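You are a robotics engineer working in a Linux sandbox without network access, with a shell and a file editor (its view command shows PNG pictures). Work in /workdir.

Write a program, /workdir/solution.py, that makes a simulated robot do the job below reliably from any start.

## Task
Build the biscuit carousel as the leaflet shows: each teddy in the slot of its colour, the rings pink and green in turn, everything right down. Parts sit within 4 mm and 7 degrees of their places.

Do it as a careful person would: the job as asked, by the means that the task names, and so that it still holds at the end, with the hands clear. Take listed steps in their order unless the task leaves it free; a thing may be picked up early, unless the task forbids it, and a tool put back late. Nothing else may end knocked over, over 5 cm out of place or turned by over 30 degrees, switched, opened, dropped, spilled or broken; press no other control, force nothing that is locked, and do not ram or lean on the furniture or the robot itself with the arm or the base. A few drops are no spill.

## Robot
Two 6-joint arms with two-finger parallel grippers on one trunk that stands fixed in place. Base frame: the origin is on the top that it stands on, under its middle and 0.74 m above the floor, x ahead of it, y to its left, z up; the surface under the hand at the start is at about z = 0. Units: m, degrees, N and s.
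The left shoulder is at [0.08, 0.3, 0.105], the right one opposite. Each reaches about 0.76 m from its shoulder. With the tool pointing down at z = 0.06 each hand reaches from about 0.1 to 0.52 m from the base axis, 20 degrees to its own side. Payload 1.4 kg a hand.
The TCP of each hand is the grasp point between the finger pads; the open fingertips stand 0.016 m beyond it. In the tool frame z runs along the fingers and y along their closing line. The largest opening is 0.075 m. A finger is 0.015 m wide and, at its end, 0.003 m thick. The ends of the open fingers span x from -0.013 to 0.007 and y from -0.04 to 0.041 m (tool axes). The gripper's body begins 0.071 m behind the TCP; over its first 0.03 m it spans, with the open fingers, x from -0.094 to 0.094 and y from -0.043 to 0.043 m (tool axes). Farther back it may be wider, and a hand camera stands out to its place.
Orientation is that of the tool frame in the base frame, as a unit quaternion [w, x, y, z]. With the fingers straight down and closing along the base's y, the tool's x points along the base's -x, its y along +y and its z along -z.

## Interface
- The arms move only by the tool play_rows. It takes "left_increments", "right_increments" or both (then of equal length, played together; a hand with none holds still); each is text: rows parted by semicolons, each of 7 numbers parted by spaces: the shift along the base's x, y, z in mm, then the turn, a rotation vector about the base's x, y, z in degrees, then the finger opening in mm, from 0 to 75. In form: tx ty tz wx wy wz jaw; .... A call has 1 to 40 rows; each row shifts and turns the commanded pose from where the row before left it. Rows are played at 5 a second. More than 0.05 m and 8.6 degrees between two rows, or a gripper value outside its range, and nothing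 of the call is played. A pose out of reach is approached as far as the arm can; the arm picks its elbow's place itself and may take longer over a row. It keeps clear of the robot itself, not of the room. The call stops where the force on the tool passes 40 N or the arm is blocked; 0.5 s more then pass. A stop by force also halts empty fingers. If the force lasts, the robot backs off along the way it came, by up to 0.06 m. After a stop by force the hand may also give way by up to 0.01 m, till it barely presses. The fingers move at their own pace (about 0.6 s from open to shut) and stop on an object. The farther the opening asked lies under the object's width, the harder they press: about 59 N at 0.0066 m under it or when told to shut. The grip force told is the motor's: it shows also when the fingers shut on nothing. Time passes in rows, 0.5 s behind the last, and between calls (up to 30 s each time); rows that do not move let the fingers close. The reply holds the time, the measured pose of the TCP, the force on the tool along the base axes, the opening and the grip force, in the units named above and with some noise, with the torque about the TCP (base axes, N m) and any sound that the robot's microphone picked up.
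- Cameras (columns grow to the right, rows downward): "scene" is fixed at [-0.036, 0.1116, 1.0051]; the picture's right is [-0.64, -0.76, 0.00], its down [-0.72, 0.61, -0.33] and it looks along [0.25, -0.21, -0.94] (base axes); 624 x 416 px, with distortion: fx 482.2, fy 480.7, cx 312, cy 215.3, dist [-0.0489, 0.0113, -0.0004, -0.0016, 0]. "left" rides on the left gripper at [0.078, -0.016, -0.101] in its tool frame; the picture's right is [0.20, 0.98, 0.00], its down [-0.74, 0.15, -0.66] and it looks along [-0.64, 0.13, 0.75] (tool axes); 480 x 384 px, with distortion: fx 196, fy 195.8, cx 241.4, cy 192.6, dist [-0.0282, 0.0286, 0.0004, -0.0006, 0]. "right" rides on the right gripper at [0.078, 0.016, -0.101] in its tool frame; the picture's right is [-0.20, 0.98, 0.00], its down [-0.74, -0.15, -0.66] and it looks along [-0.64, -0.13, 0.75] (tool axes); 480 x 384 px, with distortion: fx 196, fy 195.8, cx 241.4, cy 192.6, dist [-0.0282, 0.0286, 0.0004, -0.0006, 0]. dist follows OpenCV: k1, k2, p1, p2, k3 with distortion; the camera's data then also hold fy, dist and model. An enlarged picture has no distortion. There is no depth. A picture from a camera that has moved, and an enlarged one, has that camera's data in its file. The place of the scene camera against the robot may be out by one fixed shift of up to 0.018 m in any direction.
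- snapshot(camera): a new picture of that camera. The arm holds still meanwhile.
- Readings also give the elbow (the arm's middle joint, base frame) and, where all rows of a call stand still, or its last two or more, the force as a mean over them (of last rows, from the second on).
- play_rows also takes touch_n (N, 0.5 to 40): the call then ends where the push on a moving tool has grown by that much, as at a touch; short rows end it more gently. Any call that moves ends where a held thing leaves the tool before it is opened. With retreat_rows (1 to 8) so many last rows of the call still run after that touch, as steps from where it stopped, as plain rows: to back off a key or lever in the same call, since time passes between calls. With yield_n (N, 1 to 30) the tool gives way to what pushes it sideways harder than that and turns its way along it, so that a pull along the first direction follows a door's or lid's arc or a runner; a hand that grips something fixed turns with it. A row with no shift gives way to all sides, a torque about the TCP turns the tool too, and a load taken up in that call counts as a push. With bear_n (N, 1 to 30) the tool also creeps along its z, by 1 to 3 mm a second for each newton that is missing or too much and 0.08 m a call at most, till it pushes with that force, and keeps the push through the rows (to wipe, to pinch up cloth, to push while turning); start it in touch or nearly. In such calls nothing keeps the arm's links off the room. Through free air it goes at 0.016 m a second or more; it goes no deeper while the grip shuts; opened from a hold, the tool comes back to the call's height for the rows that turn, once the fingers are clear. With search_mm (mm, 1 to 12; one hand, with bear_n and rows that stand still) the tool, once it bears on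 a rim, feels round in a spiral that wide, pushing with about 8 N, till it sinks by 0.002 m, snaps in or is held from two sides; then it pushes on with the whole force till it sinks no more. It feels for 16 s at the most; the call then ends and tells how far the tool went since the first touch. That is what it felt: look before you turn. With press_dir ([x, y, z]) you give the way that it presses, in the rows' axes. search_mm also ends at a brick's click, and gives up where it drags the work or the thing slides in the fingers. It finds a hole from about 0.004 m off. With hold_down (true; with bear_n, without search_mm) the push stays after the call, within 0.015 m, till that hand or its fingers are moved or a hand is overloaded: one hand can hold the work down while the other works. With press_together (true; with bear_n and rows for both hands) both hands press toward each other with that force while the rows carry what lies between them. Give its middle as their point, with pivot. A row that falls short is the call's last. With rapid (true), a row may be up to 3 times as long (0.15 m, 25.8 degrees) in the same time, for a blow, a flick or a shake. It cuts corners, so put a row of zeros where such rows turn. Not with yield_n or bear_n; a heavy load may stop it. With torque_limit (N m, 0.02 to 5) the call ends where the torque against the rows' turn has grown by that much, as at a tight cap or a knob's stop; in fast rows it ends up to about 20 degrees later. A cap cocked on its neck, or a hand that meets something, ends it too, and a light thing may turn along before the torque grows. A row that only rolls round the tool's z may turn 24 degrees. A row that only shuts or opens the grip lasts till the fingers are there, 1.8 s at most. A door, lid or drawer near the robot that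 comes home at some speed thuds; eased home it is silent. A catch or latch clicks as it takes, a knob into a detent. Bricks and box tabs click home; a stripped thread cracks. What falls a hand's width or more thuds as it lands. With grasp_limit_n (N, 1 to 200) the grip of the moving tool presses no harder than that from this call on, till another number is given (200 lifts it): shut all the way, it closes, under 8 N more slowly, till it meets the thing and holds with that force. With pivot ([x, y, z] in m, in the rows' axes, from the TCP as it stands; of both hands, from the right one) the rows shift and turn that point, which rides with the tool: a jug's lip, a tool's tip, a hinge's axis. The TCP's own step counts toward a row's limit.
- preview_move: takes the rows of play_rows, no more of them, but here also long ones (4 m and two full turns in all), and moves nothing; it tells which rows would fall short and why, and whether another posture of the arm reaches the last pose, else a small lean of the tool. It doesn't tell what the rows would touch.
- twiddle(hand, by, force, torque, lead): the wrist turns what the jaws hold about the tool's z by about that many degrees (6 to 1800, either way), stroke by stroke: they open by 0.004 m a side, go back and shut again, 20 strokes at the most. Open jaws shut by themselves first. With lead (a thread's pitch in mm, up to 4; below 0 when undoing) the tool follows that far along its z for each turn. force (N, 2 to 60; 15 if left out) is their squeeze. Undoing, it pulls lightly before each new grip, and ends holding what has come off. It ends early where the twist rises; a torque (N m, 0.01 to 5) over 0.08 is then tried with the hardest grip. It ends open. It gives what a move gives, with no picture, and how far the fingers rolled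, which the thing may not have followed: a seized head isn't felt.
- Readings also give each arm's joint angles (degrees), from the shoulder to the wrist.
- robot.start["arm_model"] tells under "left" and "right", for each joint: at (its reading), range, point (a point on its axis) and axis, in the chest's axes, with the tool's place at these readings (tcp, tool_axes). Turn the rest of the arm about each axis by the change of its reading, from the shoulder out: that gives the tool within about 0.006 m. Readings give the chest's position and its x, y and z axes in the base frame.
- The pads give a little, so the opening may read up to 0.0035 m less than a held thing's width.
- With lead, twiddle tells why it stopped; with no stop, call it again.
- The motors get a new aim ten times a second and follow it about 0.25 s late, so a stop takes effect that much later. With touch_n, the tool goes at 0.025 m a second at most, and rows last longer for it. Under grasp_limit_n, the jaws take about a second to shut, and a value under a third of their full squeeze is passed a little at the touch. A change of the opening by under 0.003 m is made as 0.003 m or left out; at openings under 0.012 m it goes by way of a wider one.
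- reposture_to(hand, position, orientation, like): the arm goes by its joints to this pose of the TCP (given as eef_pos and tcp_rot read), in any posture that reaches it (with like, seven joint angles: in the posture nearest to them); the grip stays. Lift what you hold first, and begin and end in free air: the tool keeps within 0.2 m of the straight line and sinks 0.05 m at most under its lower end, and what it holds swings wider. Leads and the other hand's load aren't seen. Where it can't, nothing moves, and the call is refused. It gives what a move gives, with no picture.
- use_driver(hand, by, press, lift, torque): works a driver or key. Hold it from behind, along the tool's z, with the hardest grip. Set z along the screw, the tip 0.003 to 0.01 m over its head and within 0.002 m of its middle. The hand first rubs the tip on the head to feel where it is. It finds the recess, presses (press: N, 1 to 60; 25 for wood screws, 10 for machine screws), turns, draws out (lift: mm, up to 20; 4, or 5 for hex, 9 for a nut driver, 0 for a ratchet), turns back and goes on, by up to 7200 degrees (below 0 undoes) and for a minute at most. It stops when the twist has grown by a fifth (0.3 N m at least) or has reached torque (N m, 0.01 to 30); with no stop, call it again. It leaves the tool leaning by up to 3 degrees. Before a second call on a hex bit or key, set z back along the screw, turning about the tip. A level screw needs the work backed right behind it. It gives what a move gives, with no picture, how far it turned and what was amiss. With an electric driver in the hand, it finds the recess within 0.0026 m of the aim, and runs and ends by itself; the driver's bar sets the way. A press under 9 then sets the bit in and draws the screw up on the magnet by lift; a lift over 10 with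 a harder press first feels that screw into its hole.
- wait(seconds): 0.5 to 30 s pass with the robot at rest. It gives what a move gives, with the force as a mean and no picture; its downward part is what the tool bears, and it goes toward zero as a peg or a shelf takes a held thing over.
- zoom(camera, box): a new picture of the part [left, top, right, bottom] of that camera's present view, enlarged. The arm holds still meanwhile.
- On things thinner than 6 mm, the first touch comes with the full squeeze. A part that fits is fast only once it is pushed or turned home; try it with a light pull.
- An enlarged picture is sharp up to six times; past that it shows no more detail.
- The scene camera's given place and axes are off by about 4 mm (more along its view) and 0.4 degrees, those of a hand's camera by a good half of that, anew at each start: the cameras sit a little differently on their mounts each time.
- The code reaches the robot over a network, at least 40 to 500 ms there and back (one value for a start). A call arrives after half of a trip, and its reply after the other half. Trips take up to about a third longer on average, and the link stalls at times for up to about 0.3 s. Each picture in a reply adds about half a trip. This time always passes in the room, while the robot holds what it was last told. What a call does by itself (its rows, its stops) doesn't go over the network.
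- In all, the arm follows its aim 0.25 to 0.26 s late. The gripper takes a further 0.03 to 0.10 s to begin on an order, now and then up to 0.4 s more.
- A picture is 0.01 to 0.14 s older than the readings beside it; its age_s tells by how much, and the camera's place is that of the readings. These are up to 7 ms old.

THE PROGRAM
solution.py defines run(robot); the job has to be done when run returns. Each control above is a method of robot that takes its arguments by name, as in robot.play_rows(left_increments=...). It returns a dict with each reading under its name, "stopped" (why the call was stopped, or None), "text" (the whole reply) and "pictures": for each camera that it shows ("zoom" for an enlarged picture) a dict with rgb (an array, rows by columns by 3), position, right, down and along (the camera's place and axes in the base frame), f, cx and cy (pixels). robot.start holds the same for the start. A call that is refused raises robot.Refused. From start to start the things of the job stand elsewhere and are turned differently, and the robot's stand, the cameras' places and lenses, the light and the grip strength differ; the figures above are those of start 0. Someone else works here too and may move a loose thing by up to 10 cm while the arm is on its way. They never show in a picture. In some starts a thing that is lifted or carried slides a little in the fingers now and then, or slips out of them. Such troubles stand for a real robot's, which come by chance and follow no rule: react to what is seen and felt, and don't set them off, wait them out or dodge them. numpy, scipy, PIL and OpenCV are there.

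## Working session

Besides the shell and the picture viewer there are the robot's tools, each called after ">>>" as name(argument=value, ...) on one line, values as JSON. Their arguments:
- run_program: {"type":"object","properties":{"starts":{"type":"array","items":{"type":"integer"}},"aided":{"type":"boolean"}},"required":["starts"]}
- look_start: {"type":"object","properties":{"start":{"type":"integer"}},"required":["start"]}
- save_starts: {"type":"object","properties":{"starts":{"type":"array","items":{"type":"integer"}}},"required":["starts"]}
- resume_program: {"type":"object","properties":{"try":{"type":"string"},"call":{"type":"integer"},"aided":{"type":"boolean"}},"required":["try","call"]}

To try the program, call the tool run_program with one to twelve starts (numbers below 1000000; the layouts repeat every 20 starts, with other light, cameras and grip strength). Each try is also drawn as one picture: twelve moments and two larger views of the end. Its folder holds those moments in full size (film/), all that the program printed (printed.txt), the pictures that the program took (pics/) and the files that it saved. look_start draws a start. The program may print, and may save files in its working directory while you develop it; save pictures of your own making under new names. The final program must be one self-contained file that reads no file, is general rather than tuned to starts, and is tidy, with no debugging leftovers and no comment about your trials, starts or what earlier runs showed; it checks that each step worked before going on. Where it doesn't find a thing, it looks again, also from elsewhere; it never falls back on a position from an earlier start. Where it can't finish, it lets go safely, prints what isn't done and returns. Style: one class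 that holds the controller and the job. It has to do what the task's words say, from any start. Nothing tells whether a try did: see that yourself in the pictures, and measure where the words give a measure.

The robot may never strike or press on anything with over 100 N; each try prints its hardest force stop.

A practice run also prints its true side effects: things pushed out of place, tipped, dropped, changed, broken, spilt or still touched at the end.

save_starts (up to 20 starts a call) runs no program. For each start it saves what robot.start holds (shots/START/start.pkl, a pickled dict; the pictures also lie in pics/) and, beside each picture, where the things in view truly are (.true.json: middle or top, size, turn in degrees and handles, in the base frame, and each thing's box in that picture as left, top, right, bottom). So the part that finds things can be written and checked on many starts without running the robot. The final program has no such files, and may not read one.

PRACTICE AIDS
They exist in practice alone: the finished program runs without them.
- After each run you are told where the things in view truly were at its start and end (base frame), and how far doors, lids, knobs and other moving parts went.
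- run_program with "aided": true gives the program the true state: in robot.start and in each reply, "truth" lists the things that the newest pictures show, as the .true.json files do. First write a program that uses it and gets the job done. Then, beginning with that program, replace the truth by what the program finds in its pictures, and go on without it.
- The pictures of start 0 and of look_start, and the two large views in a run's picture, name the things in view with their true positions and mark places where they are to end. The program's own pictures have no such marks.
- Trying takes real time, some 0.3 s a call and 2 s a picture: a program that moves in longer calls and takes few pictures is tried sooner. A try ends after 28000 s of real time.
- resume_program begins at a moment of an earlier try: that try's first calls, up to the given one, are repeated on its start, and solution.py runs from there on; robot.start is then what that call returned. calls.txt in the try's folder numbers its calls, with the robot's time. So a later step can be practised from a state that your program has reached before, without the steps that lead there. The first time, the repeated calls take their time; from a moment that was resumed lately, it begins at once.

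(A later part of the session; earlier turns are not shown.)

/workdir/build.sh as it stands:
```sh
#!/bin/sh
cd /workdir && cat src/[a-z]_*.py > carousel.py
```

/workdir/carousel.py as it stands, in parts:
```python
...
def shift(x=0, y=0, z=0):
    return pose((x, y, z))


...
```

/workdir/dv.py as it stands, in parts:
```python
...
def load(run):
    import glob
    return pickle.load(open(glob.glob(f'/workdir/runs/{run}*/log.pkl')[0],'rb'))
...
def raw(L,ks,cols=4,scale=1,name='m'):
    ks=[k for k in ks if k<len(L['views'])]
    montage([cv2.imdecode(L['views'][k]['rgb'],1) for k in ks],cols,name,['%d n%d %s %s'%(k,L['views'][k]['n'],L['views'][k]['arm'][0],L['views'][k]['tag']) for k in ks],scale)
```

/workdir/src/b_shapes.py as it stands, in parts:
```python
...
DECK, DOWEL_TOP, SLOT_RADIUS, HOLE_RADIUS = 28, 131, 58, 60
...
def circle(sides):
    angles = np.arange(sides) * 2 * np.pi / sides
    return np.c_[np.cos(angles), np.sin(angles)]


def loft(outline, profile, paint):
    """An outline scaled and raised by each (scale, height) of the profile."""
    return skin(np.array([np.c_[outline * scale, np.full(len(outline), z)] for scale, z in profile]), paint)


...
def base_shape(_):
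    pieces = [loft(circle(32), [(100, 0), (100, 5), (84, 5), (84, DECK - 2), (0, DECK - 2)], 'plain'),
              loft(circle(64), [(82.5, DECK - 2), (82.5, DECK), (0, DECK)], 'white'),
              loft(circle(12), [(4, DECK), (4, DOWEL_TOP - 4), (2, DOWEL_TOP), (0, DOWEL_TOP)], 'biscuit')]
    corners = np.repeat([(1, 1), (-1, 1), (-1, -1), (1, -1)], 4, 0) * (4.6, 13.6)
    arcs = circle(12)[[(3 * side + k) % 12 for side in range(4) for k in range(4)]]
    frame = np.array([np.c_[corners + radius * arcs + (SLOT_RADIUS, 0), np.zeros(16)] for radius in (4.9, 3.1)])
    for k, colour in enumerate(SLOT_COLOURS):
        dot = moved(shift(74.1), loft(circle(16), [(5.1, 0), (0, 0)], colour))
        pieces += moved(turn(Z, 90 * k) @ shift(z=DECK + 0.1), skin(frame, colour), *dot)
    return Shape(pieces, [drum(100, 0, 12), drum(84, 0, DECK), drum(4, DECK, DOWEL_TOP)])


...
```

```bash
cd /workdir && cat src/d_arm.py src/e_job.py
```

```text
# ---------------------------------------------------------------- arms

LINKS = (shift(), shift(20, 0, 105), shift(0, 0, 264), shift(-60, 0, 245), shift(0, 0, 74), shift())
AXES = np.array([Z, Y, Y, Y, X, Z])
FLANGE = shift(44, 0, 166.3)
LOWEST, HIGHEST = np.radians([(-140, -80, 24, -86, -80, -116), (140, 110, 160, 86, 80, 116)])
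DEAD_BAND = np.radians([0.22, 0.48, 0.48, 0.44, 0.42, 0.34])
BACKLASH = np.radians(0.17)
USUAL_SAG = np.radians([2, 1, 2, 1.5]) / 1000
ERROR_SPREAD = np.r_[np.radians([1.5] * 6), np.radians([1] * 4) / 1000, spread(2, 2, 2, 0.25, 0.25, 0.25)]
WIDEST = 75
PAD = shift(z=9)
FINGER = ((16, -5, 6, 3), (0, -15, 7, 6), (-20, -33, 8, 13), (-35, -49, 9, 20), (-48, -93, 10, 24), (-71, -93, 10, 27))


@lru_cache(None)
def gripper_shape(opening):
    """The gripper in the tool frame; a finger is given by height, back, front and thickness."""
    pieces = [hull([(x, side * (opening / 2 + y), z) for z, back, front, thick in FINGER[k:k + 2]
                    for x in (back, front) for y in (0, thick)]) for side in (1, -1) for k in range(len(FINGER) - 1)]
    pieces += [box((-97, 8), (-43, 43), (-92, -62)), box((-95, -14), (-30, 30), (-166, -92))]
    return Shape(pieces, [(-15, 0, -10, 25, opening / 2 + 16, 26, 0), (-43, 0, -64, 54, opening / 2 + 27, 28, 0),
                          (-54, 0, -129, 41, 30, 37, 10), (45, 0, -103, 48, 30, 15, 10)])


@lru_cache(None)
def gripper_points(opening):
    points = gripper_shape(opening).surface(7)
    coarse = np.unique(points // 14, axis=0, return_index=True)[1]
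    return np.r_[points[points[:, 2] > -40], points[coarse][points[coarse, 2] <= -40]]


@lru_cache(None)
def limb_shape(extent):
    return Shape([loft(circle(8), [(0, -30), (36, -30), (36, extent + 30), (0, extent + 30)], 'plain')],
                 [drum(38, -35, extent + 35)])


def picture_pose(picture):
    left, _, right = np.linalg.svd(np.c_[picture['right'], picture['down'], picture['along']])
    return pose(np.array(picture['position']) * 1000, left @ right)


class Arm:
    """One arm's geometry, its last readings, and the errors that lie between those and the truth."""

    def __init__(self, name, start):
        self.name, self.foot = name, np.array([60, 300 if name == 'left' else -300, 0])
        self.errors = np.zeros(len(ERROR_SPREAD))
        self.joints, self.slack, self.opening = None, 0, WIDEST
        self.load, self.load_pose = None, None
        self.update(start)
        self.command = self.reading
        self.lens = start['pictures'][name]
        self.mount = inverse(self.reading) @ picture_pose(self.lens)

    def update(self, reply):
        w, x, y, z = reply[self.name + '_tcp_rot']
        self.reading = pose(np.array(reply[self.name + '_eef_pos']) * 1000, Rotation.from_quat([x, y, z, w]).as_matrix())
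        self.width = reply[self.name + '_gripper_width'] * 1000
        joints = self.solve(self.reading)
        if self.joints is not None:
            self.slack = np.clip(self.slack - joints[0] + self.joints[0], -BACKLASH, BACKLASH)
        self.joints = joints

    def frames(self, joints):
        frame, result = pose(self.foot), []
        for link, axis, joint in zip(LINKS, AXES, joints):
            frame = frame @ link @ pose(rotation=spin(axis * joint))
            result.append(frame)
        return np.array(result + [frame @ FLANGE])

    def tool_at(self, joints):
        return self.frames(joints)[-1]

    def solve(self, tool):
        """The joints for a tool pose; out of reach, the elbow comes out straight."""
        wrist = apply(tool, -FLANGE[:3, 3]) - self.foot
        swing = np.arctan2(wrist[1], wrist[0])
        axes = spin(-swing * Z) @ tool[:3, :3]
        pitch = np.arctan2(axes[0, 2], axes[2, 2]) % (2 * np.pi)
        out, up = np.hypot(*wrist[:2]) - 20 - 74 * np.sin(pitch), wrist[2] - 105 - 74 * np.cos(pitch)
        upper, fore = 264, np.hypot(60, 245)
        bend = np.arccos(np.clip((out ** 2 + up ** 2 - upper ** 2 - fore ** 2) / (2 * upper * fore), -1, 1))
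        shoulder = np.arctan2(out, up) - np.arctan2(fore * np.sin(bend), upper + fore * np.cos(bend))
        elbow = bend + np.arctan2(60, 245)
        return np.array([swing, shoulder, elbow, pitch - shoulder - elbow,
                         -np.arcsin(np.clip(axes[1, 2], -1, 1)), np.arctan2(axes[1, 0], axes[1, 1])])

    def deviation(self, joints, errors):
        """True joint angles less their readings: offsets, and sag under the hand's weight."""
        frames = self.frames(joints)
        levers = np.cross(apply(frames[-1], (-44, 0, -110)) - frames[:6, :3, 3], -Z)
        torques = np.einsum('ij,ijk,ik->i', levers, frames[:6, :3, :3], AXES)
        return errors[:6] + np.r_[0, USUAL_SAG + errors[6:10], 0] * torques

    def true_tool(self, joints, slack=0, errors=None):
        errors = self.errors if errors is None else errors
        return self.tool_at(joints + self.deviation(joints, errors) + np.eye(6)[0] * slack)

    def joints_for(self, tool):
        """The readings at which the tool truly has this pose."""
        true = self.solve(tool)
        return true - self.deviation(true - self.deviation(true, self.errors), self.errors)

    @property
    def tool(self):
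        return self.true_tool(self.joints, self.slack)

    def camera_at(self, tool, robot=()):
        return Camera(tool @ self.mount @ from_twist(self.errors[10:]), self.lens['f'],
                      (self.lens['cx'], self.lens['cy']), self.lens['rgb'].shape[1::-1], robot)

    def bodies(self, tool, opening):
        """The gripper and the limbs as things, for a tool pose."""
        frames = self.frames(self.solve(tool))
        limbs = ((frames[1], 264), (frames[2] @ turn(Y, -13.8), 252), (frames[3], 74))
        return [Thing('gripper', 'plain', tool, gripper_shape(round(opening))),
                *(Thing('limb', 'plain', frame, limb_shape(extent)) for frame, extent in limbs)]

    def clearance(self, tool, opening, obstacles, load=None):
        """The least distance from the hand, the forearm and the load's points (tool frame) to an obstacle."""
        frames = self.frames(self.solve(tool))
        limbs = np.r_[np.linspace(frames[2, :3, 3], frames[3, :3, 3], 7), frames[4:5, :3, 3]]
        camera = apply(tool, np.linspace(self.mount[:3, 3], (0, 0, -112), 5))
        points = gripper_points(round(opening))
        points = apply(tool, points if load is None else np.r_[points, load])
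        radii = np.r_[np.full(len(limbs), 40), 18, np.full(4, 10), np.zeros(len(points))]
        return (obstacles.distances(np.r_[limbs, camera, points]) - radii).min()


def room_to_turn(joints):
    """Degrees from the nearest joint limit."""
    return np.degrees(min((joints - LOWEST).min(), (HIGHEST - joints).min()))


# ---------------------------------------------------------------- the job

PARTS = ([('roof', 'pink')] + [('teddy', colour) for colour in SLOT_COLOURS] + [('ring', 'pink')] * 3
         + [('ring', 'green')] * 2 + [('pole', 'red')] * 4 + [('heart', 'pink')] + [('meringue', 'pale')] * 4)
TALLEST = 135
EXACT = spread(0.01, 0.01, 0.01, 0.001, 0.001, 0.001)
CAMERA_DOUBT = spread(1.5, 1.5, 1.5, 0.25, 0.25, 0.25)


class Trouble(Exception):
    """A step did not work."""


class CarouselBuilder:
    def __init__(self, robot):
        self.robot = robot
        self.arms = [Arm(name, robot.start) for name in ('left', 'right')]
        self.base = None
        self.parts = []
        self.supports = {}
        self.surveyed = False
        self.random = np.random.default_rng(0)

    # ------------------------------------------------------------ the room

    def other(self, arm):
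        return self.arms[arm is self.arms[0]]

    def things(self):
        return [*([self.base] if self.base else []), *self.parts, *self.supports.values()]

    def robot_bodies(self):
        return [body for arm in self.arms for body in arm.bodies(arm.tool, arm.width)]

    def obstacles(self, arm, without=(), extra=None):
        """Everything that an arm must keep clear of; the leaflet stands behind the work."""
        things = [thing for thing in self.things() if thing not in without and thing is not arm.load]
        behind = max([400] + [thing.foot[0] + (120 if thing is self.base else 38) for thing in self.things()
                              if thing.kind in ('base', 'pole')])
        other = self.other(arm)
        return Obstacles(things + (other.bodies(other.tool, other.width) if extra is None else extra) + [
            fixture(shift(), slab(2000, 2000, -100, 0 if self.surveyed else TALLEST)),
            fixture(shift(behind) @ turn(Y, 12) @ shift(200), slab(200, 2000, -100, 1000)),
            fixture(shift(), drum(45, 0, 1000)),
            *(fixture(pose(each.foot), drum(55, 0, 145)) for each in self.arms)])

    # ------------------------------------------------------------ moving

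    def play(self, arm, path, opening=None, **options):
        """Plays a row for each set of joint readings, leading every joint by its dead band."""
        arm.opening = arm.opening if opening is None else opening
        lead, last, rows = arm.solve(arm.command) - arm.joints, arm.joints, []
        for joints in path:
            moving = abs(joints - last) > np.radians(0.04)
            way = np.sign(joints - last)
            lead = np.where(moving, way * np.clip(way * lead, DEAD_BAND, 2 * DEAD_BAND), lead)
            last = np.where(moving, joints, last)
            command = arm.tool_at(last + lead)
            step = np.r_[command[:3, 3] - arm.command[:3, 3], np.degrees(to_twist(command @ inverse(arm.command))[3:])]
            cuts = int(max(length(step[:3]) / 48, length(step[3:]) / 8.3)) + 1
            rows += [' '.join(f'{value:.3f}' for value in (*step / cuts, arm.opening))] * cuts
            arm.command = command
        for first in range(0, len(rows), 40):
            reply = self.robot.play_rows(**{arm.name + '_increments': ';'.join(rows[first:first + 40])}, **options)
            for each in self.arms:
                each.update(reply)
            if reply['stopped']:
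                arm.command = arm.reading
                raise Trouble(f'the {arm.name} arm stopped: {reply["stopped"]}')

    def glide(self, arm, goal, speed=8, **options):
        """Moves the tool along a straight line, by about `speed` millimetres a row."""
        start = arm.tool
        step = to_twist(inverse(start) @ goal)
        count = int(max(length(step[:3]), length(step[3:]) * 200) / speed) + 2
        path = np.array([arm.joints_for(start @ from_twist(step * share)) for share in eased(count)])
        swing = path[:, 0] - arm.joints[0] - arm.slack
        path[:, 0] += np.where(abs(swing) > np.radians(0.04), np.sign(swing) * BACKLASH, -arm.slack)
        self.play(arm, path, **options)

    def route(self, arm, goal, obstacles):
        """Joint readings at the corners of a clear way to a tool pose, or None."""
        load = apply(arm.load_pose, arm.load.shape.surface(8)) if arm.load else None

        def room(joints):
            return arm.clearance(arm.true_tool(joints), arm.opening, obstacles, load)

        def ways_out(tool):
            inward = unit((arm.foot - tool[:3, 3]) * (1, 1, 0))
            stations = [arm.joints_for(pose(back * inward + up * Z) @ tool)
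                        for up, back in ((0, 0), (40, 0), (90, 0), (40, 40), (100, 50), (150, 30), (150, 120))]
            home = arm.joints_for(self.tucked(arm, np.degrees(stations[0][0])))
            return [stations[0], *(joints for joints in stations[1:] if room_to_turn(joints) > 0), home]

        def is_clear(a, b):
            if (a, b) not in known:
                count = int(rows_between(arm, nodes[a], nodes[b]) * 2.5) + 1
                shares = np.arange(1, count + 1) / count
                first, final = (min(rooms[end] - 1.5, 14) if end in rooms else 14 for end in (a, b))
                known[a, b] = all(room(nodes[a] + (nodes[b] - nodes[a]) * share)
                                  > min(14, first + share * count * 3, final + (1 - share) * count * 3)
                                  for share in self.random.permutation(shares))
            return known[a, b]

        starts, ends = ways_out(arm.tool), ways_out(goal)
        nodes, known, last = starts + ends, {}, len(starts)
        rooms = {0: room(nodes[0]), last: room(nodes[last])}
        firsts = [(0,), *((0, a) for a in range(1, last)), *((0, a, last - 1) for a in range(1, last - 1))]
        finals = [(last,), *((b, last) for b in range(last + 1, len(nodes))),
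                  *((len(nodes) - 1, b, last) for b in range(last + 1, len(nodes) - 1))]
        tools = [arm.tool_at(joints)[:3, 3] for joints in nodes]
        ways = sorted((first + final for first, final in product(firsts, finals)), key=lambda way: sum(
            30 + length(tools[a] - tools[b]) for a, b in zip(way, way[1:])))
        for way in ways:
            legs = list(zip(way, way[1:]))
            if all(known.get(leg, True) for leg in legs) and all(is_clear(*leg) for leg in legs):
                return [nodes[k] for k in way[1:]]
        return None

    def travel(self, arm, goal):
        """Takes the tool to a pose by a clear way; the other arm makes room if it has to."""
        corners = self.route(arm, goal, self.obstacles(arm))
        if corners is None and not self.other(arm).load:
            self.park(self.other(arm))
            corners = self.route(arm, goal, self.obstacles(arm))
        if corners is None:
            raise Trouble(f'no clear way for the {arm.name} arm')
        self.follow(arm, corners)

    def follow(self, arm, corners):
        path = []
        for start, end in zip([arm.joints, *corners], corners):
            path += [start + (end - start) * share for share in eased(int(rows_between(arm, start, end)) + 2)]
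        self.play(arm, path)

    @staticmethod
    def tucked(arm, azimuth):
        return pose(arm.foot) @ turn(Z, azimuth) @ shift(210, 0, 250) @ pointing(0, 35)

    def park(self, arm):
        corners = self.route(arm, self.tucked(arm, np.sign(arm.foot[1]) * 30), self.obstacles(arm))
        if corners:
            self.follow(arm, corners)

    # ------------------------------------------------------------ looking

    def look(self, arm, centre, radius):
        """An enlarged picture of a ball of space, by one hand's camera."""
        camera = arm.camera_at(arm.tool)
        corners = camera.project(centre + radius * np.r_[np.eye(3), -np.eye(3)] @ camera.pose[:3, :3].T)
        half = camera.size / 2 * np.clip((np.ptp(corners, axis=0) / camera.size).max(), 1 / 6, 0.6)
        middle = np.clip((corners.min(0) + corners.max(0)) / 2, half, camera.size - half)
        reply = self.robot.zoom(camera=arm.name, box=[round(value) for value in (*middle - half, *middle + half)])
        picture = reply['pictures']['zoom']
        mount = inverse(arm.reading) @ picture_pose(picture)
        view = View(picture, arm.tool @ mount @ from_twist(arm.errors[10:]), self.robot_bodies())
        view.mount = mount
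        return view

    def viewpoints(self, arm, target, distances, elevations, rolls=(0,)):
        """Tool poses within reach from which the hand's camera has a target in front of the fingers."""
        for azimuth, distance, elevation, roll in product(range(-120, 121, 15), distances, elevations, rolls):
            sight = pointing(azimuth, 90 - elevation)
            tool = (pose(target - distance * sight[:3, 2]) @ sight @ turn(Z, roll) @ turn(Y, 12)
                    @ pose(-arm.mount[:3, 3]))
            if room_to_turn(arm.joints_for(tool)) > 3:
                yield tool

    def go_and_look(self, target, radius, arms=None):
        """Looks at a place from a clear viewpoint that is picked with some chance in it."""
        options = [(length(apply(tool, arm.mount[:3, 3]) - target) + 150 * length(arm.joints_for(tool)[4:])
                    + 0.3 * length(arm.foot - target) + 80 * self.random.random(), arm, tool) for arm in arms or self.arms
                   for tool in self.viewpoints(arm, target, (300, 370, 450, 550), (35, 50, 65))]
        for _, arm, tool in sorted(options, key=lambda option: option[0]):
            if arm.clearance(tool, arm.opening, self.obstacles(arm, extra=[])) > 25:
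                try:
                    self.travel(arm, tool)
                except Trouble:
                    continue
                return arm, self.look(arm, target, radius)
        raise Trouble('no viewpoint within reach')

    def find_base(self, arm, view, centre, radius):
        """The base as a sharp picture shows it to an arm that may be far off in its reckoning, or None."""
        def settle(start):
            base.pose = start
            freedom = Freedom(base, pose(base.foot + DECK * Z), spread(20, 20, 20, 5, 5, 5))
            result = fit([view], [base], [freedom], reaches=(8, 5, 3, 2, 1.2, 0.8))
            return result.share(base), view, base.pose, freedom.frame, result.information

        base = Thing('base', 'white', np.eye(4))
        for _ in range(2):
            found = [(0,)]
            for height in (0, -25, 25):
                found += map(settle, view.search(base, shift(z=height), centre, radius, 1))
                share, *sighting = max(found, key=lambda item: item[0])
                if share > 0.65:
                    return sighting
            if share < 0.3:
                break
            centre, radius = apply(sighting[1], DECK * Z), 50
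            view = self.look(arm, centre, 95)
        return None

    def calibrate(self):
        """Finds the base, and each arm's errors from how the base looks in different postures."""
        sightings = []
        for attempt in range(6):
            centre = np.array([330, (-80, -300, 140)[attempt % 3], 0])
            if self.sight_base(*self.go_and_look(centre, 260), centre, 300, sightings):
                break
        else:
            raise Trouble('the base is not to be found')
        for arm in self.arms:
            self.park(self.other(arm))
            obstacles = self.obstacles(arm)
            tools = [tool for tool in self.viewpoints(arm, self.base.foot + DECK * Z, (270, 340, 420, 500),
                                                      (30, 45, 60, 75), (-70, 0, 70))
                     if arm.clearance(tool, arm.opening, obstacles) > 35]
            postures = np.array([arm.joints_for(tool) for tool in tools])
            novelty = -length(postures[:, 4:])
            for attempt in range(14):
                seen = [joints for each, joints, *_ in sightings if each is arm]
                if len(seen) >= 8:
                    break
                pick = np.argmax(novelty)
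                novelty = np.minimum(novelty if attempt else np.inf, length(postures - postures[pick]))
                self.travel(arm, tools[pick])
                view = self.look(arm, self.base.foot + DECK * Z, 100 if len(seen) > 2 else 130)
                self.sight_base(arm, view, self.base.foot, 130, sightings)

    def sight_base(self, arm, view, centre, radius, sightings):
        """Adds a sighting of the base, and solves anew for the arms' errors and the base's place."""
        sighting = self.find_base(arm, view, centre, radius)
        if sighting is None:
            return False
        view, seen, frame, information = sighting
        doubt = np.linalg.inv(information) + np.diag(spread(0.4, 0.4, 0.4, 0.08, 0.08, 0.08) ** 2)
        sightings.append((arm, arm.joints, arm.slack, view.mount, inverse(view.pose) @ seen, inverse(frame) @ seen,
                          np.linalg.cholesky(np.linalg.inv(doubt)).T))

        def residuals(values):
            errors = dict(zip(self.arms, values[3:].reshape(2, -1) * ERROR_SPREAD))
            base, misfits = shift(*values[:2]) @ turn(Z, values[2]), [values[3:]]
            for each, joints, slack, mount, in_camera, in_frame, weight in sightings:
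                camera = each.true_tool(joints, slack, errors[each]) @ mount @ from_twist(errors[each][10:])
                misfits.append(weight @ to_twist(in_frame @ inverse(camera @ in_camera) @ base @ inverse(in_frame)))
            return np.concatenate(misfits)

        guess = np.r_[seen[:2, 3], heading(seen[:3, 0]), *(each.errors / ERROR_SPREAD for each in self.arms)]
        solution = least_squares(residuals, guess, method='lm', max_nfev=150)
        for each, errors in zip(self.arms, solution.x[3:].reshape(2, -1)):
            each.errors = errors * ERROR_SPREAD
        self.base = Thing('base', 'white', shift(*solution.x[:2]) @ turn(Z, solution.x[2]))
        self.misfit = solution.fun
        return True

    def laid_out(self, thing, reach=10):
        """How far a thing that rests may be from where it is thought to be."""
        lean = KINDS[thing.kind].lean
        return Freedom(thing, pose(thing.foot), spread(reach, reach, 6 if thing.kind == 'ring' else 2, lean, lean, 10))

    def detect(self, view, kind, colour, centre, radius, count):
        """Parts of one sort that a picture shows and that are not known yet, the clearest first."""
        found = []
        probe = Thing(kind, colour, np.eye(4))
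        for start in view.search(probe, shift(z=KINDS[kind].rest_height), centre, radius, count + 5):
            thing = Thing(kind, colour, start)
            if Obstacles([*self.things(), fixture(shift(z=-99), drum(1, 0, 1))]).distances(thing.centre[None])[0] > 3:
                result = fit([view], [thing], [self.laid_out(thing)], self.things() + [self.footing(thing)])
                found.append((result.share(thing), result.expected[thing], thing))
        return sorted(found, key=lambda item: -item[0])

    @staticmethod
    def footing(thing):
        """The piece of rack that a part stands in."""
        if thing.kind in ('teddy', 'pole', 'heart'):
            return fixture(shift(*thing.foot[:2]), slab(42 if thing.kind == 'teddy' else 24, 35, 0, 24))
        return fixture(shift(*thing.foot[:2]), slab(1, 1, -1, 0))

    def rise(self):
        for arm in self.arms:
            self.glide(arm, pose(arm.tool[:3, 3] + (-5, 0, 50)) @ pointing(0, 15), speed=15)
            self.follow(arm, [arm.joints_for(self.tucked(arm, 0))])


def eased(count):
    """Shares of a way for so many rows, slow at both ends."""
    return (1 - np.cos(np.arange(1, count + 1) * np.pi / count)) / 2


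def rows_between(arm, start, end):
    step = to_twist(inverse(arm.tool_at(start)) @ arm.tool_at(end))
    return max(length(step[:3]) / 25, np.degrees(max(length(step[3:]), abs(end - start).max())) / 4.5)


def run(robot):
    CarouselBuilder(robot).build()
```

```bash
cd /workdir && cat harness.py dv.py shp.py; cat solution.py
```

```text
"""dev harness: logs robot calls and views"""
import pickle, time, traceback, numpy as np, cv2
import carousel as C, dv
class Logged:
    def __init__(s,robot): s.r=robot; s.start=robot.start; s.Refused=robot.Refused; s.log=[]; s.t=0; s.n=0
    def __getattr__(s,name):
        f=getattr(s.r,name)
        def g(**kw):
            r=f(**kw); s.n+=1; s.t=r.get('time_s',s.t)
            s.log.append(dict(name=name,kw=kw,tag='',r={k:v for k,v in r.items() if k not in('pictures','text')})); return r
        return g
class Dev(C.CarouselBuilder):
    def __init__(s,robot):
        super().__init__(Logged(robot)); s.views=[]; s.moves=[]; s.t0=time.time()
    def say(s,*a): print('[%d t%.0f]'%(s.robot.n,s.robot.t),*a,flush=True)
    def play(s,arm,path,**kw):
        q0=arm.joints; l0=arm.solve(arm.command)-q0
        super().play(arm,path,**kw)
        s.moves.append(dict(n=s.robot.n,arm=arm.name,q0=q0,l0=l0,path=np.array(path),q=arm.joints,kw=kw))
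    def keep(s,view,arm,tag=''):
        view.n=s.robot.n
        s.views.append(dict(n=s.robot.n,arm=arm.name,tag=tag,pose=view.pose,f=view.focal,c=view.middle,rgb=cv2.imencode('.png',view.rgb)[1],joints=arm.joints,slack=arm.slack,
            mount=view.mount,errors=arm.errors,tools=[(a.tool,a.width) for a in s.arms],things=[(t.kind,t.colour,t.pose) for t in s.things() if t.kind!='fixture']))
    def look(s,arm,centre,radius):
        v=super().look(arm,centre,radius); s.keep(v,arm); return v
    def save(s): pickle.dump(dict(start=s.robot.start,log=s.robot.log,views=s.views,moves=s.moves,errors=[a.errors for a in s.arms]),open('log.pkl','wb'))
_init=C.View.__init__
def init(self,picture,*a,**k): _init(self,picture,*a,**k); self.rgb=picture['rgb']
C.View.__init__=init
def main(robot,cls,f):
    d=cls(robot)
    try: f(d)
    except Exception: traceback.print_exc()
    finally: d.say('real %.0f s'%(time.time()-d.t0)); d.save()
"""dev drawing helpers for carousel views"""
import numpy as np, cv2, pickle
import carousel as C
from mont import montage
np.set_printoptions(precision=2,suppress=True,linewidth=170)
def picpose(p):
    R=np.c_[p['right'],p['down'],p['along']]; u,_,v=np.linalg.svd(R); return C.pose(np.array(p['position'])*1000,u@v)
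def overlay(view,things,others=(),up=1,crop=None,gamma=0.7,match=True):
    im=(255*(np.clip(view.colours,0,255)/255.)**gamma).astype(np.uint8)
    im=cv2.resize(im,None,fx=up,fy=up,interpolation=cv2.INTER_CUBIC)
    for t in things:
        P,n,pa=view.edges(t,[*things,*others,*view.robot])
        if not len(P): continue
        uv=view.project(C.apply(t.pose,P)); sc=view.scale(t.centre); off,found=view.match(uv,n,pa,max(2,0.8*sc)); noise=np.hypot(0.4,0.2*sc)
        for u,o,f in zip(uv,off,found):
            col=(0,255,255) if (f and abs(o)<2.5*noise) or not match else (255,0,0)
            q=(u+0.5)*up-0.5; cv2.circle(im,(int(q[0]*16),int(q[1]*16)),14,col,-1,cv2.LINE_AA,4)
    if crop is not None:
        c=((view.project(crop[0])+0.5)*up).astype(int); r=crop[1]
        im=cv2.copyMakeBorder(im,r,r,r,r,cv2.BORDER_CONSTANT); c=np.clip(c,0,view.size*up); im=im[c[1]:c[1]+2*r,c[0]:c[0]+2*r]
    return im
def show(T): v=C.to_twist(T); return np.r_[v[:3],np.degrees(v[3:])].round(1)
def load(run):
    import glob
    return pickle.load(open(glob.glob(f'/workdir/runs/{run}*/log.pkl')[0],'rb'))
def mkview(L,k,robot=True):
    v=L['views'][k]; rgb=cv2.imdecode(v['rgb'],1)
    view=C.View(dict(rgb=rgb,f=v['f'],cx=v['c'][0],cy=v['c'][1]),v['pose']); view.rgb=rgb; view.mount=v['mount']
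    if robot:
        for name,(tool,w) in zip(('left','right'),v['tools']): view.robot+=C.Arm(name,L['start']).bodies(tool,w)
    return view
def raw(L,ks,cols=4,scale=1,name='m'):
    ks=[k for k in ks if k<len(L['views'])]
    montage([cv2.imdecode(L['views'][k]['rgb'],1) for k in ks],cols,name,['%d n%d %s %s'%(k,L['views'][k]['n'],L['views'][k]['arm'][0],L['views'][k]['tag']) for k in ks],scale)
"""dev: optimise shape parameters on views"""
from dv import *
from carousel import *
def optimise(make,x0,steps,cases,rounds=5,sp=(5,5,5,3,3,3),camsp=(.7,.7,.7,.1,.1,.1),reach=1.2):
    """cases: list of (views, pose); make(x)->Shape"""
    x=np.array(x0,float); poses=[p for _,p in cases]
    def cost(x,keep=False,reaches=(reach,0.8)):
        sh=make(x); c=0
        for i,(vs,p0) in enumerate(cases):
            t=Thing('x','x',poses[i],sh); v0=[v.pose for v in vs]
            fit(vs,[t],[Freedom(t,pose(t.centre),spread(*sp))]+[Freedom(v,v.pose,spread(*camsp)) for v in vs[1:]],reaches=reaches)
            for v in vs:
                P,n,pa=v.edges(t,v.robot,count=500); sc=v.scale(t.centre); off,f=v.match(v.project(apply(t.pose,P)),n,pa,max(3,reach*sc)); e=off/np.hypot(0.4,0.2*sc)
                c+=np.mean(np.log1p(e[f]**2))*0.7+0.3*np.mean(np.where(f,np.log1p(e**2),2.5))
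            if keep: poses[i]=t.pose
            else:
                for v,p in zip(vs,v0): v.pose=p
        return c/sum(len(vs) for vs,_ in cases)
    cost(x,True,(5,2.5,1.2,0.8)); steps=np.array(steps,float)
    for r in range(rounds):
        for k in range(len(x)):
            d=np.eye(len(x))[k]*steps[k]; c=[cost(x+d*s) for s in (-1,0,1)]; den=c[0]-2*c[1]+c[2]
            x=x+d*(np.clip((c[0]-c[2])/(2*den),-1.5,1.5) if den>1e-4 else np.sign(c[0]-c[2])*(min(c[0],c[2])<c[1]))
        print(r,round(cost(x,True),3),x.round(2),flush=True)
        if r>=rounds-3: steps*=0.75
    return x,poses
import sys; sys.path.insert(0,'/workdir')
from harness import *
from carousel import *
def cmd(d,a,Q):
    rows=[]
    for q in Q:
        c=a.tool_at(q); step=np.r_[c[:3,3]-a.command[:3,3],np.degrees(to_twist(c@inverse(a.command))[3:])]; a.command=c
        rows.append(' '.join('%.3f'%v for v in (*step,75)))
    a.update(d.robot.play_rows(**{a.name+'_increments':';'.join(rows)}))
B=np.radians([0.32,0.55,0.55,0.4,0.33,0.28])
def go(d):
    d.rise(); rng=np.random.default_rng(1); a=d.arms[0]
    d.follow(d.other(a),[d.other(a).joints_for(d.tucked(d.other(a),-30))])
    q0=a.solve(pose((340,50,200))@pointing(-40,35)); d.follow(a,[q0]); D=np.degrees
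    for s in (1,-1):
        for L in (0.5,1.0,1.5):
            q=a.joints.copy(); cmd(d,a,[q]); q=a.joints.copy(); out=[]
            for k in range(4): cmd(d,a,[q+s*L*B]); out.append(D(a.joints-q)*s)
            print('hold',s,L,*[o.round(2) for o in out])
    def direct(q,t): 
        w=np.sign(t-q); return [q+(t-q)*e+w*B for e in eased(3)]
    def relax(q,t): return direct(q,t)+[t]
    def degauss(q,t):
        w=np.sign(t-q); return [q+(t-q)*e+w*B for e in eased(2)]+[t+w*B*k for k in (-1.5,1.5,-1.3,1.3,-1.1,1.1,-.9,.9,-.7,.7,-.4,0)]
    def slowgauss(q,t):
        w=np.sign(t-q); return [q+(t-q)*e+w*B for e in eased(2)]+[t+w*B*k for k in np.repeat((1.3,-1.15,1.0,-.85,.7,-.55,0),2)]
    def slow(q,t):
        w=np.sign(t-q); return [q+(t-q)*e+w*B*min(1,k/3) for k,e in enumerate(eased(10))]+[t]
    for f in (direct,relax,degauss,slowgauss,slow):
        E=[];P=[]
        for k in range(14):
            t=q0+np.radians(rng.normal(0,0.6,6)); q=a.joints.copy(); cmd(d,a,f(q,t)); E.append(D(a.joints-t)*np.sign(t-q)); P.append(a.tool_at(a.joints)[:3,3]-a.tool_at(t)[:3,3])
        print(f.__name__,'mean',np.mean(E,0).round(2),'sd',np.std(E,0).round(2),'xyz rms',np.sqrt(np.mean(np.square(P),0)).round(2))
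def run(robot): main(robot,Dev,go)
```

View /workdir/start0/pics/000_scene.png

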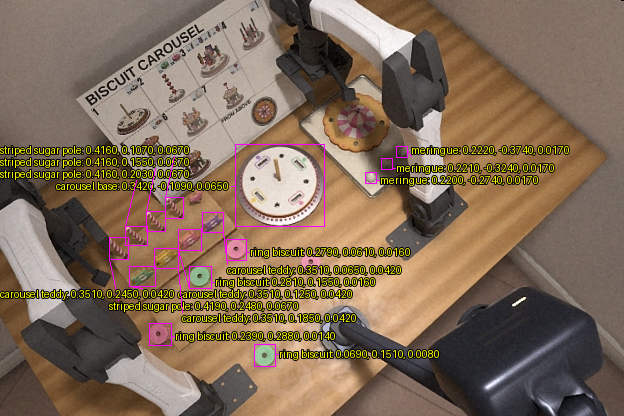

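```bash
cd /workdir && sed -i 's/c=np.clip(c,0,view.size\*up);/c=np.clip(c,0,view.size*up).astype(int);/' dv.py && cat t8.py an6.py mont.py && ls runs runs/009_start4 && python3 -c "
import dv
L=dv.load('009'); dv.raw(L,range(16,24),cols=3)
"
```

```text
from shp import *
import an6
def V(k,h):
    p=an6.cp(k,h); return View(p,picpose(p))
L=load('009'); ims=[]
def done(make,x,cases,ps,up=2,r=240):
    for c,p in zip(cases,ps):
        t=Thing('x','x',p,make(x)); print('   ',show(p))
        for v in c[0]: ims.append(overlay(v,[t],up=up,crop=(t.centre,r)))
def ring(x):
    hr,ch,b1,b2,br=x
    profile = [(hr, 0), (21.5-ch, 0), (21.5, ch), (21.5, b1),(br,b1),(br,16-b2), (21.5, 16-b2), (21.5, 16-ch), (21.5-ch, 16), (hr, 16),(hr, 16-b2), (hr, b1), (hr, 0)]
    return Shape([loft(circle(32), profile, lambda _, z: 'plain' if b1+1e-3 < z < 16-b2-1e-3 else 'green')])
cases=[([V(30,'left')],shift(332,207,8)),([mkview(L,16,False)],shift(332,206,8)),([mkview(L,23,False)],shift(332,206,8))]
x,ps=optimise(ring,[5.3,1.2,5,4.5,21.3],[.2,.3,.4,.3,.2],cases,rounds=5,sp=(5,5,5,.3,.3,1)); done(ring,x,cases[:1],ps)
def roof(x):
    plate,r0,amp,sk,skz,kr,k1,k2,top,tr,br,bs,k0=x
    angles = np.arange(120) * 2 * np.pi / 120
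    scallops = circle(120) * (r0 + amp * abs(np.cos(10 * angles)))[:, None]
    pieces = [loft(scallops, [(0, 0), (1, 0), (1, plate), (0, plate)], 'biscuit'),
              loft(circle(48), [(sk, plate),(sk,plate+skz), (k0, k1)], stripes(16)),
              loft(circle(24), [(k0, k1), (kr, k2), (tr, top), (4, top)], stripes(8))]
    bead = loft(circle(8), np.array([(.88, 0), (1, .5), (.72, 1.1), (0, 1.4)])*bs, 'pink')
    for k in range(16):
        if k % 4 != 2: pieces += moved(turn(Z, 22.5 * k) @ shift(br, 0, plate), bead)
    return Shape(pieces)
cases=[([V(39,'right'),V(40,'right')],shift(398.5,-287,5.8)@turn(Z,3.3)),([mkview(L,17,False),mkview(L,21,False)],shift(396,-285,4)@turn(Z,3.3))]
x,ps=optimise(roof,[8,75,3.5,45,0.5,21.5,15,32,52,7,73,2.5,21.5],[1,.6,.6,.4,.4,.5,1.5,1.5,1.5,1,.4,.3,.5],cases,rounds=8,reach=2); done(roof,x,cases,ps,1.3)
montage(ims,3,'m')
from vis import *
from mont import *
from meas import rect
from scipy.optimize import least_squares
A=pickle.load(open('cal_006_start4.pkl','rb')); CAL={}
def true_cam(h,Tr,qc,x,C):
    Tt=Tr@inv(C); q=ik(h,Tt[:3,3],Tt[:3,:3]); p,R,ps,ax=fk(h,q,True); cm=p-0.044*R[:,0]-0.11*R[:,2]
    tq=(np.cross(cm-ps,-Z)*ax).sum(1); qq=q+x[:6]+(x[12:18]+np.radians([0,2,1,2,1.5,0]))*tq; qq[0]-=0.003*np.clip((qc[0]-q[0])/0.004,-1,1)
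    p,R=fk(h,qq); return T_(R,p)@C@exp6(x[6:12])
for h in SIDE:
    O=[o for o in A if o['h']==h and o['n']>75]
    C=exp6(np.mean([log6(inv(o['tool'])@o['Tr']) for o in O],0)); print(h,log6(C))
    def res(x):
        r=[log6(inv(true_cam(h,o['Tr'],ik(h,*o['cmd']),x,C)@T_(p=[0,0,0.2]))@exp6([0,0,0,0,0,x[18]])@o['Tt']@T_(p=[0,0,0.2]))*np.repeat([1000,170],3) for o in O]
        return np.r_[np.ravel(r),x[:6]/0.03,x[6:9]/0.002,x[9:12]/0.005,x[12:18]/0.02,x[18]/1e-4]
    s=least_squares(res,np.zeros(19)); CAL[h]=(s.x,C); print(s.fun[:-19].std())
L,P=pics('007_start4')
def cp(k,h):
    i,tag,c,pic=P[k]; T=true_cam(h,camT(pic),ik(h,*L['log'][i]['cmd'][h]),*CAL[h]); p=dict(pic); p.update(position=T[:3,3],right=T[:3,0],down=T[:3,1],along=T[:3,2]); return p
def face(k,h,c,half,hv,res,n=None):
    p=cp(k,h); a=(p['position']-c)*[1,1,0] if n is None else n; a=a/np.linalg.norm(a)
    print(k,'elev',np.degrees(np.arctan2(p['position'][2]-c[2],np.linalg.norm((p['position']-c)[:2]))).round(1))
    return (255*(rect(p,c,np.cross(Z,a),Z,half,res,hv=hv)/255.)**0.65).astype(np.uint8)
if __name__=='__main__':
  montage([face(31,'left',np.array([0.396,0.115,0.05]),0.03,0.03,0.0001,-X),face(34,'left',np.array([0.462,0.105,0.05]),0.03,0.03,0.0001,-X),face(38,'right',np.array([0.27,-0.267,0.02]),0.03,0.03,0.0001),
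   face(39,'right',np.array([0.395,-0.285,0.04]),0.03,0.03,0.0001),face(29,'left',np.array([0.466,0.205,0.11]),0.03,0.03,0.0001),face(30,'left',np.array([0.331,0.205,0.02]),0.03,0.03,0.0001)],3,'m')
import sys,pickle,numpy as np,cv2
from PIL import Image
def pics(run):
    L=pickle.load(open(f'/workdir/runs/{run}/log.pkl','rb'))
    out=[]
    for i,l in enumerate(L['log']):
        for c,p in l['r'].get('pictures',{}).items(): out.append((i,l['tag'],c,p))
    return L,out
def montage(ims,cols,name,labels=None,scale=1):
    H=max(i.shape[0] for i in ims);W=max(i.shape[1] for i in ims)
    rows=(len(ims)+cols-1)//cols; M=np.zeros((rows*H,cols*W,3),np.uint8)
    for k,im in enumerate(ims):
        im=np.ascontiguousarray(im if im.ndim==3 else np.dstack([im]*3)).astype(np.uint8).copy()
        if labels: cv2.putText(im,str(labels[k]),(4,16),0,0.55,(0,255,255),2)
        M[k//cols*H:k//cols*H+im.shape[0],k%cols*W:k%cols*W+im.shape[1]]=im
    if scale!=1: M=cv2.resize(M,None,fx=scale,fy=scale,interpolation=cv2.INTER_AREA if scale<1 else cv2.INTER_CUBIC)
    Image.fromarray(M).save('/workdir/v/'+name+'.png')
if __name__=='__main__':
    L,P=pics(sys.argv[1]); sel=eval(sys.argv[2]); cols=int(sys.argv[3])
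    sel=[k for k in sel if k<len(P)]
    montage([P[k][3]['rgb'] for k in sel],cols,sys.argv[4] if len(sys.argv)>4 else 'm',['%d %s %s'%(k,P[k][1],P[k][2]) for k in sel],float(sys.argv[5]) if len(sys.argv)>5 else 1)
runs:
002_start1
003_start0
004_start0
005_start5
006_start12
006_start4
007_start4
008_start4
009_start4
010_start4
011_start4

runs/009_start4:
calls.txt
film
film.png
log.pkl
pics
printed.txt
solution.py
```

View /workdir/v/m.png

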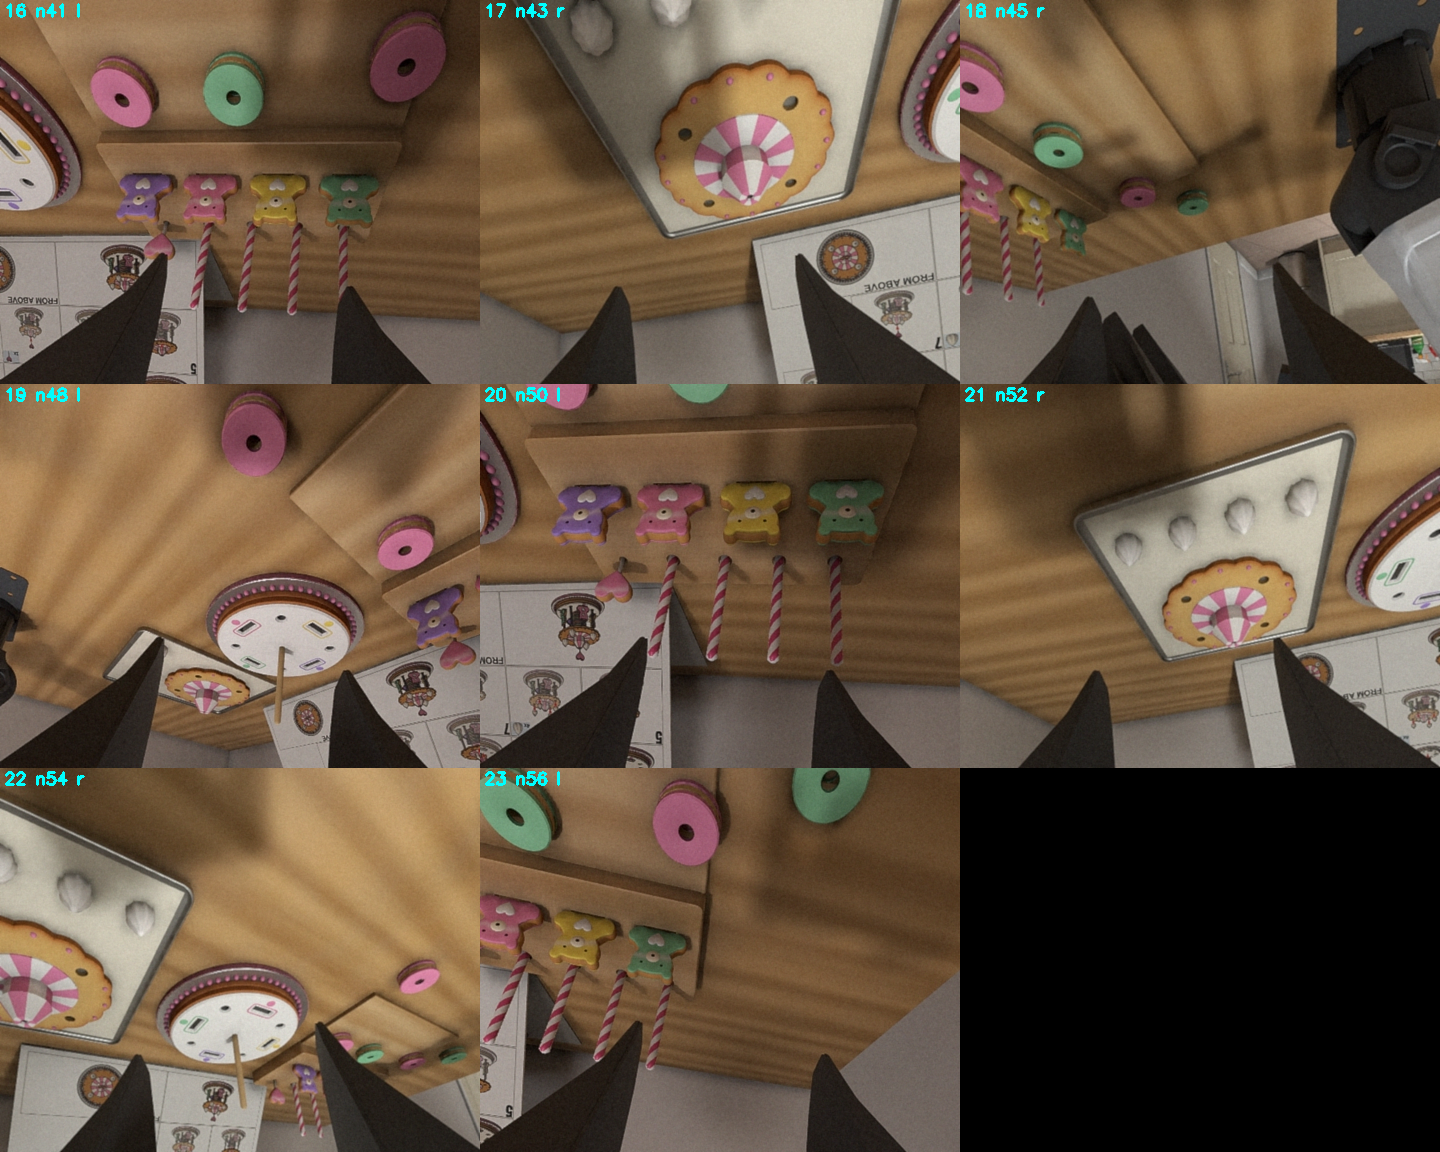

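```bash
cd /workdir && python3 - <<'E'
import re
s=open('src/b_shapes.py').read()
s=s.replace("loft(circle(64), [(82.5, DECK - 2), (82.5, DECK), (0, DECK)], 'white')","loft(circle(64), [(83, DECK - 2.4), (83, DECK - 1.6), (81.4, DECK), (0, DECK)], 'white')")
s=s.replace("(84, DECK - 2), (0, DECK - 2)]","(84, DECK - 2.4), (0, DECK - 2.4)]")
s=s.replace("for radius in (4.9, 3.1)])","for radius in (4.95, 2.85)])").replace("shift(74.1), loft(circle(16), [(5.1, 0)","shift(74), loft(circle(16), [(5.2, 0)")
open('src/b_shapes.py','w').write(s)
E
./build.sh; time python3 t8.py 2>&1 | tail -25
```

```text
left [ 0.0786 -0.0166 -0.1    -0.5993 -0.4874  1.3036]
0.4917907895486588
right [ 0.0782  0.0164 -0.0996 -0.5154 -0.6317  1.6893]
0.47146679136648756
0 1.164 [ 5.36  0.9   5.6   4.2  21.41]
1 1.114 [ 5.45  0.45  5.43  3.9  21.11]
2 1.069 [ 5.49  0.51  5.12  3.56 21.31]
3 1.004 [ 5.64  0.34  5.04  3.49 21.39]
4 0.994 [ 5.47  0.17  4.95  3.32 21.39]
    [333.6 208.    5.3   0.1  -0.5  -0.4]
0 0.946 [ 9.5  75.31  2.6  44.45  0.9  22.   13.15 33.3  52.19  8.   72.4   2.23 21.  ]
1 0.88 [ 9.27 74.71  2.84 45.05  1.3  22.   13.43 33.28 52.16  8.58 73.    2.53 21.01]
2 0.861 [ 9.3  75.61  2.24 45.07  1.4  21.97 13.55 33.55 51.97  8.87 72.75  2.45 20.26]
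3 0.813 [ 9.4  75.75  2.04 45.01  1.49 22.03 13.67 33.56 51.75  8.85 72.56  2.45 21.01]
4 0.792 [ 9.3  76.07  1.98 44.98  1.38 21.82 13.68 33.77 51.65  8.73 72.85  2.47 20.89]
5 0.828 [ 9.35 76.57  2.58 44.89  1.45 21.71 13.69 34.18 51.6   8.44 72.25  2.45 20.14]
6 0.802 [ 9.33 77.25  1.9  44.61  1.54 21.58 13.78 34.29 51.6   9.56 72.41  2.47 20.7 ]
7 0.761 [ 9.55 76.91  1.95 44.87  1.44 21.44 13.98 34.09 51.45  9.09 72.45  2.45 20.91]
    [ 397.8 -287.2    4.9   -0.3    0.3    3.2]
    [ 399.3 -284.5    2.7   -0.2    0.     3.8]
real	0m29.867s
user	0m29.883s
sys	0m0.184s
```

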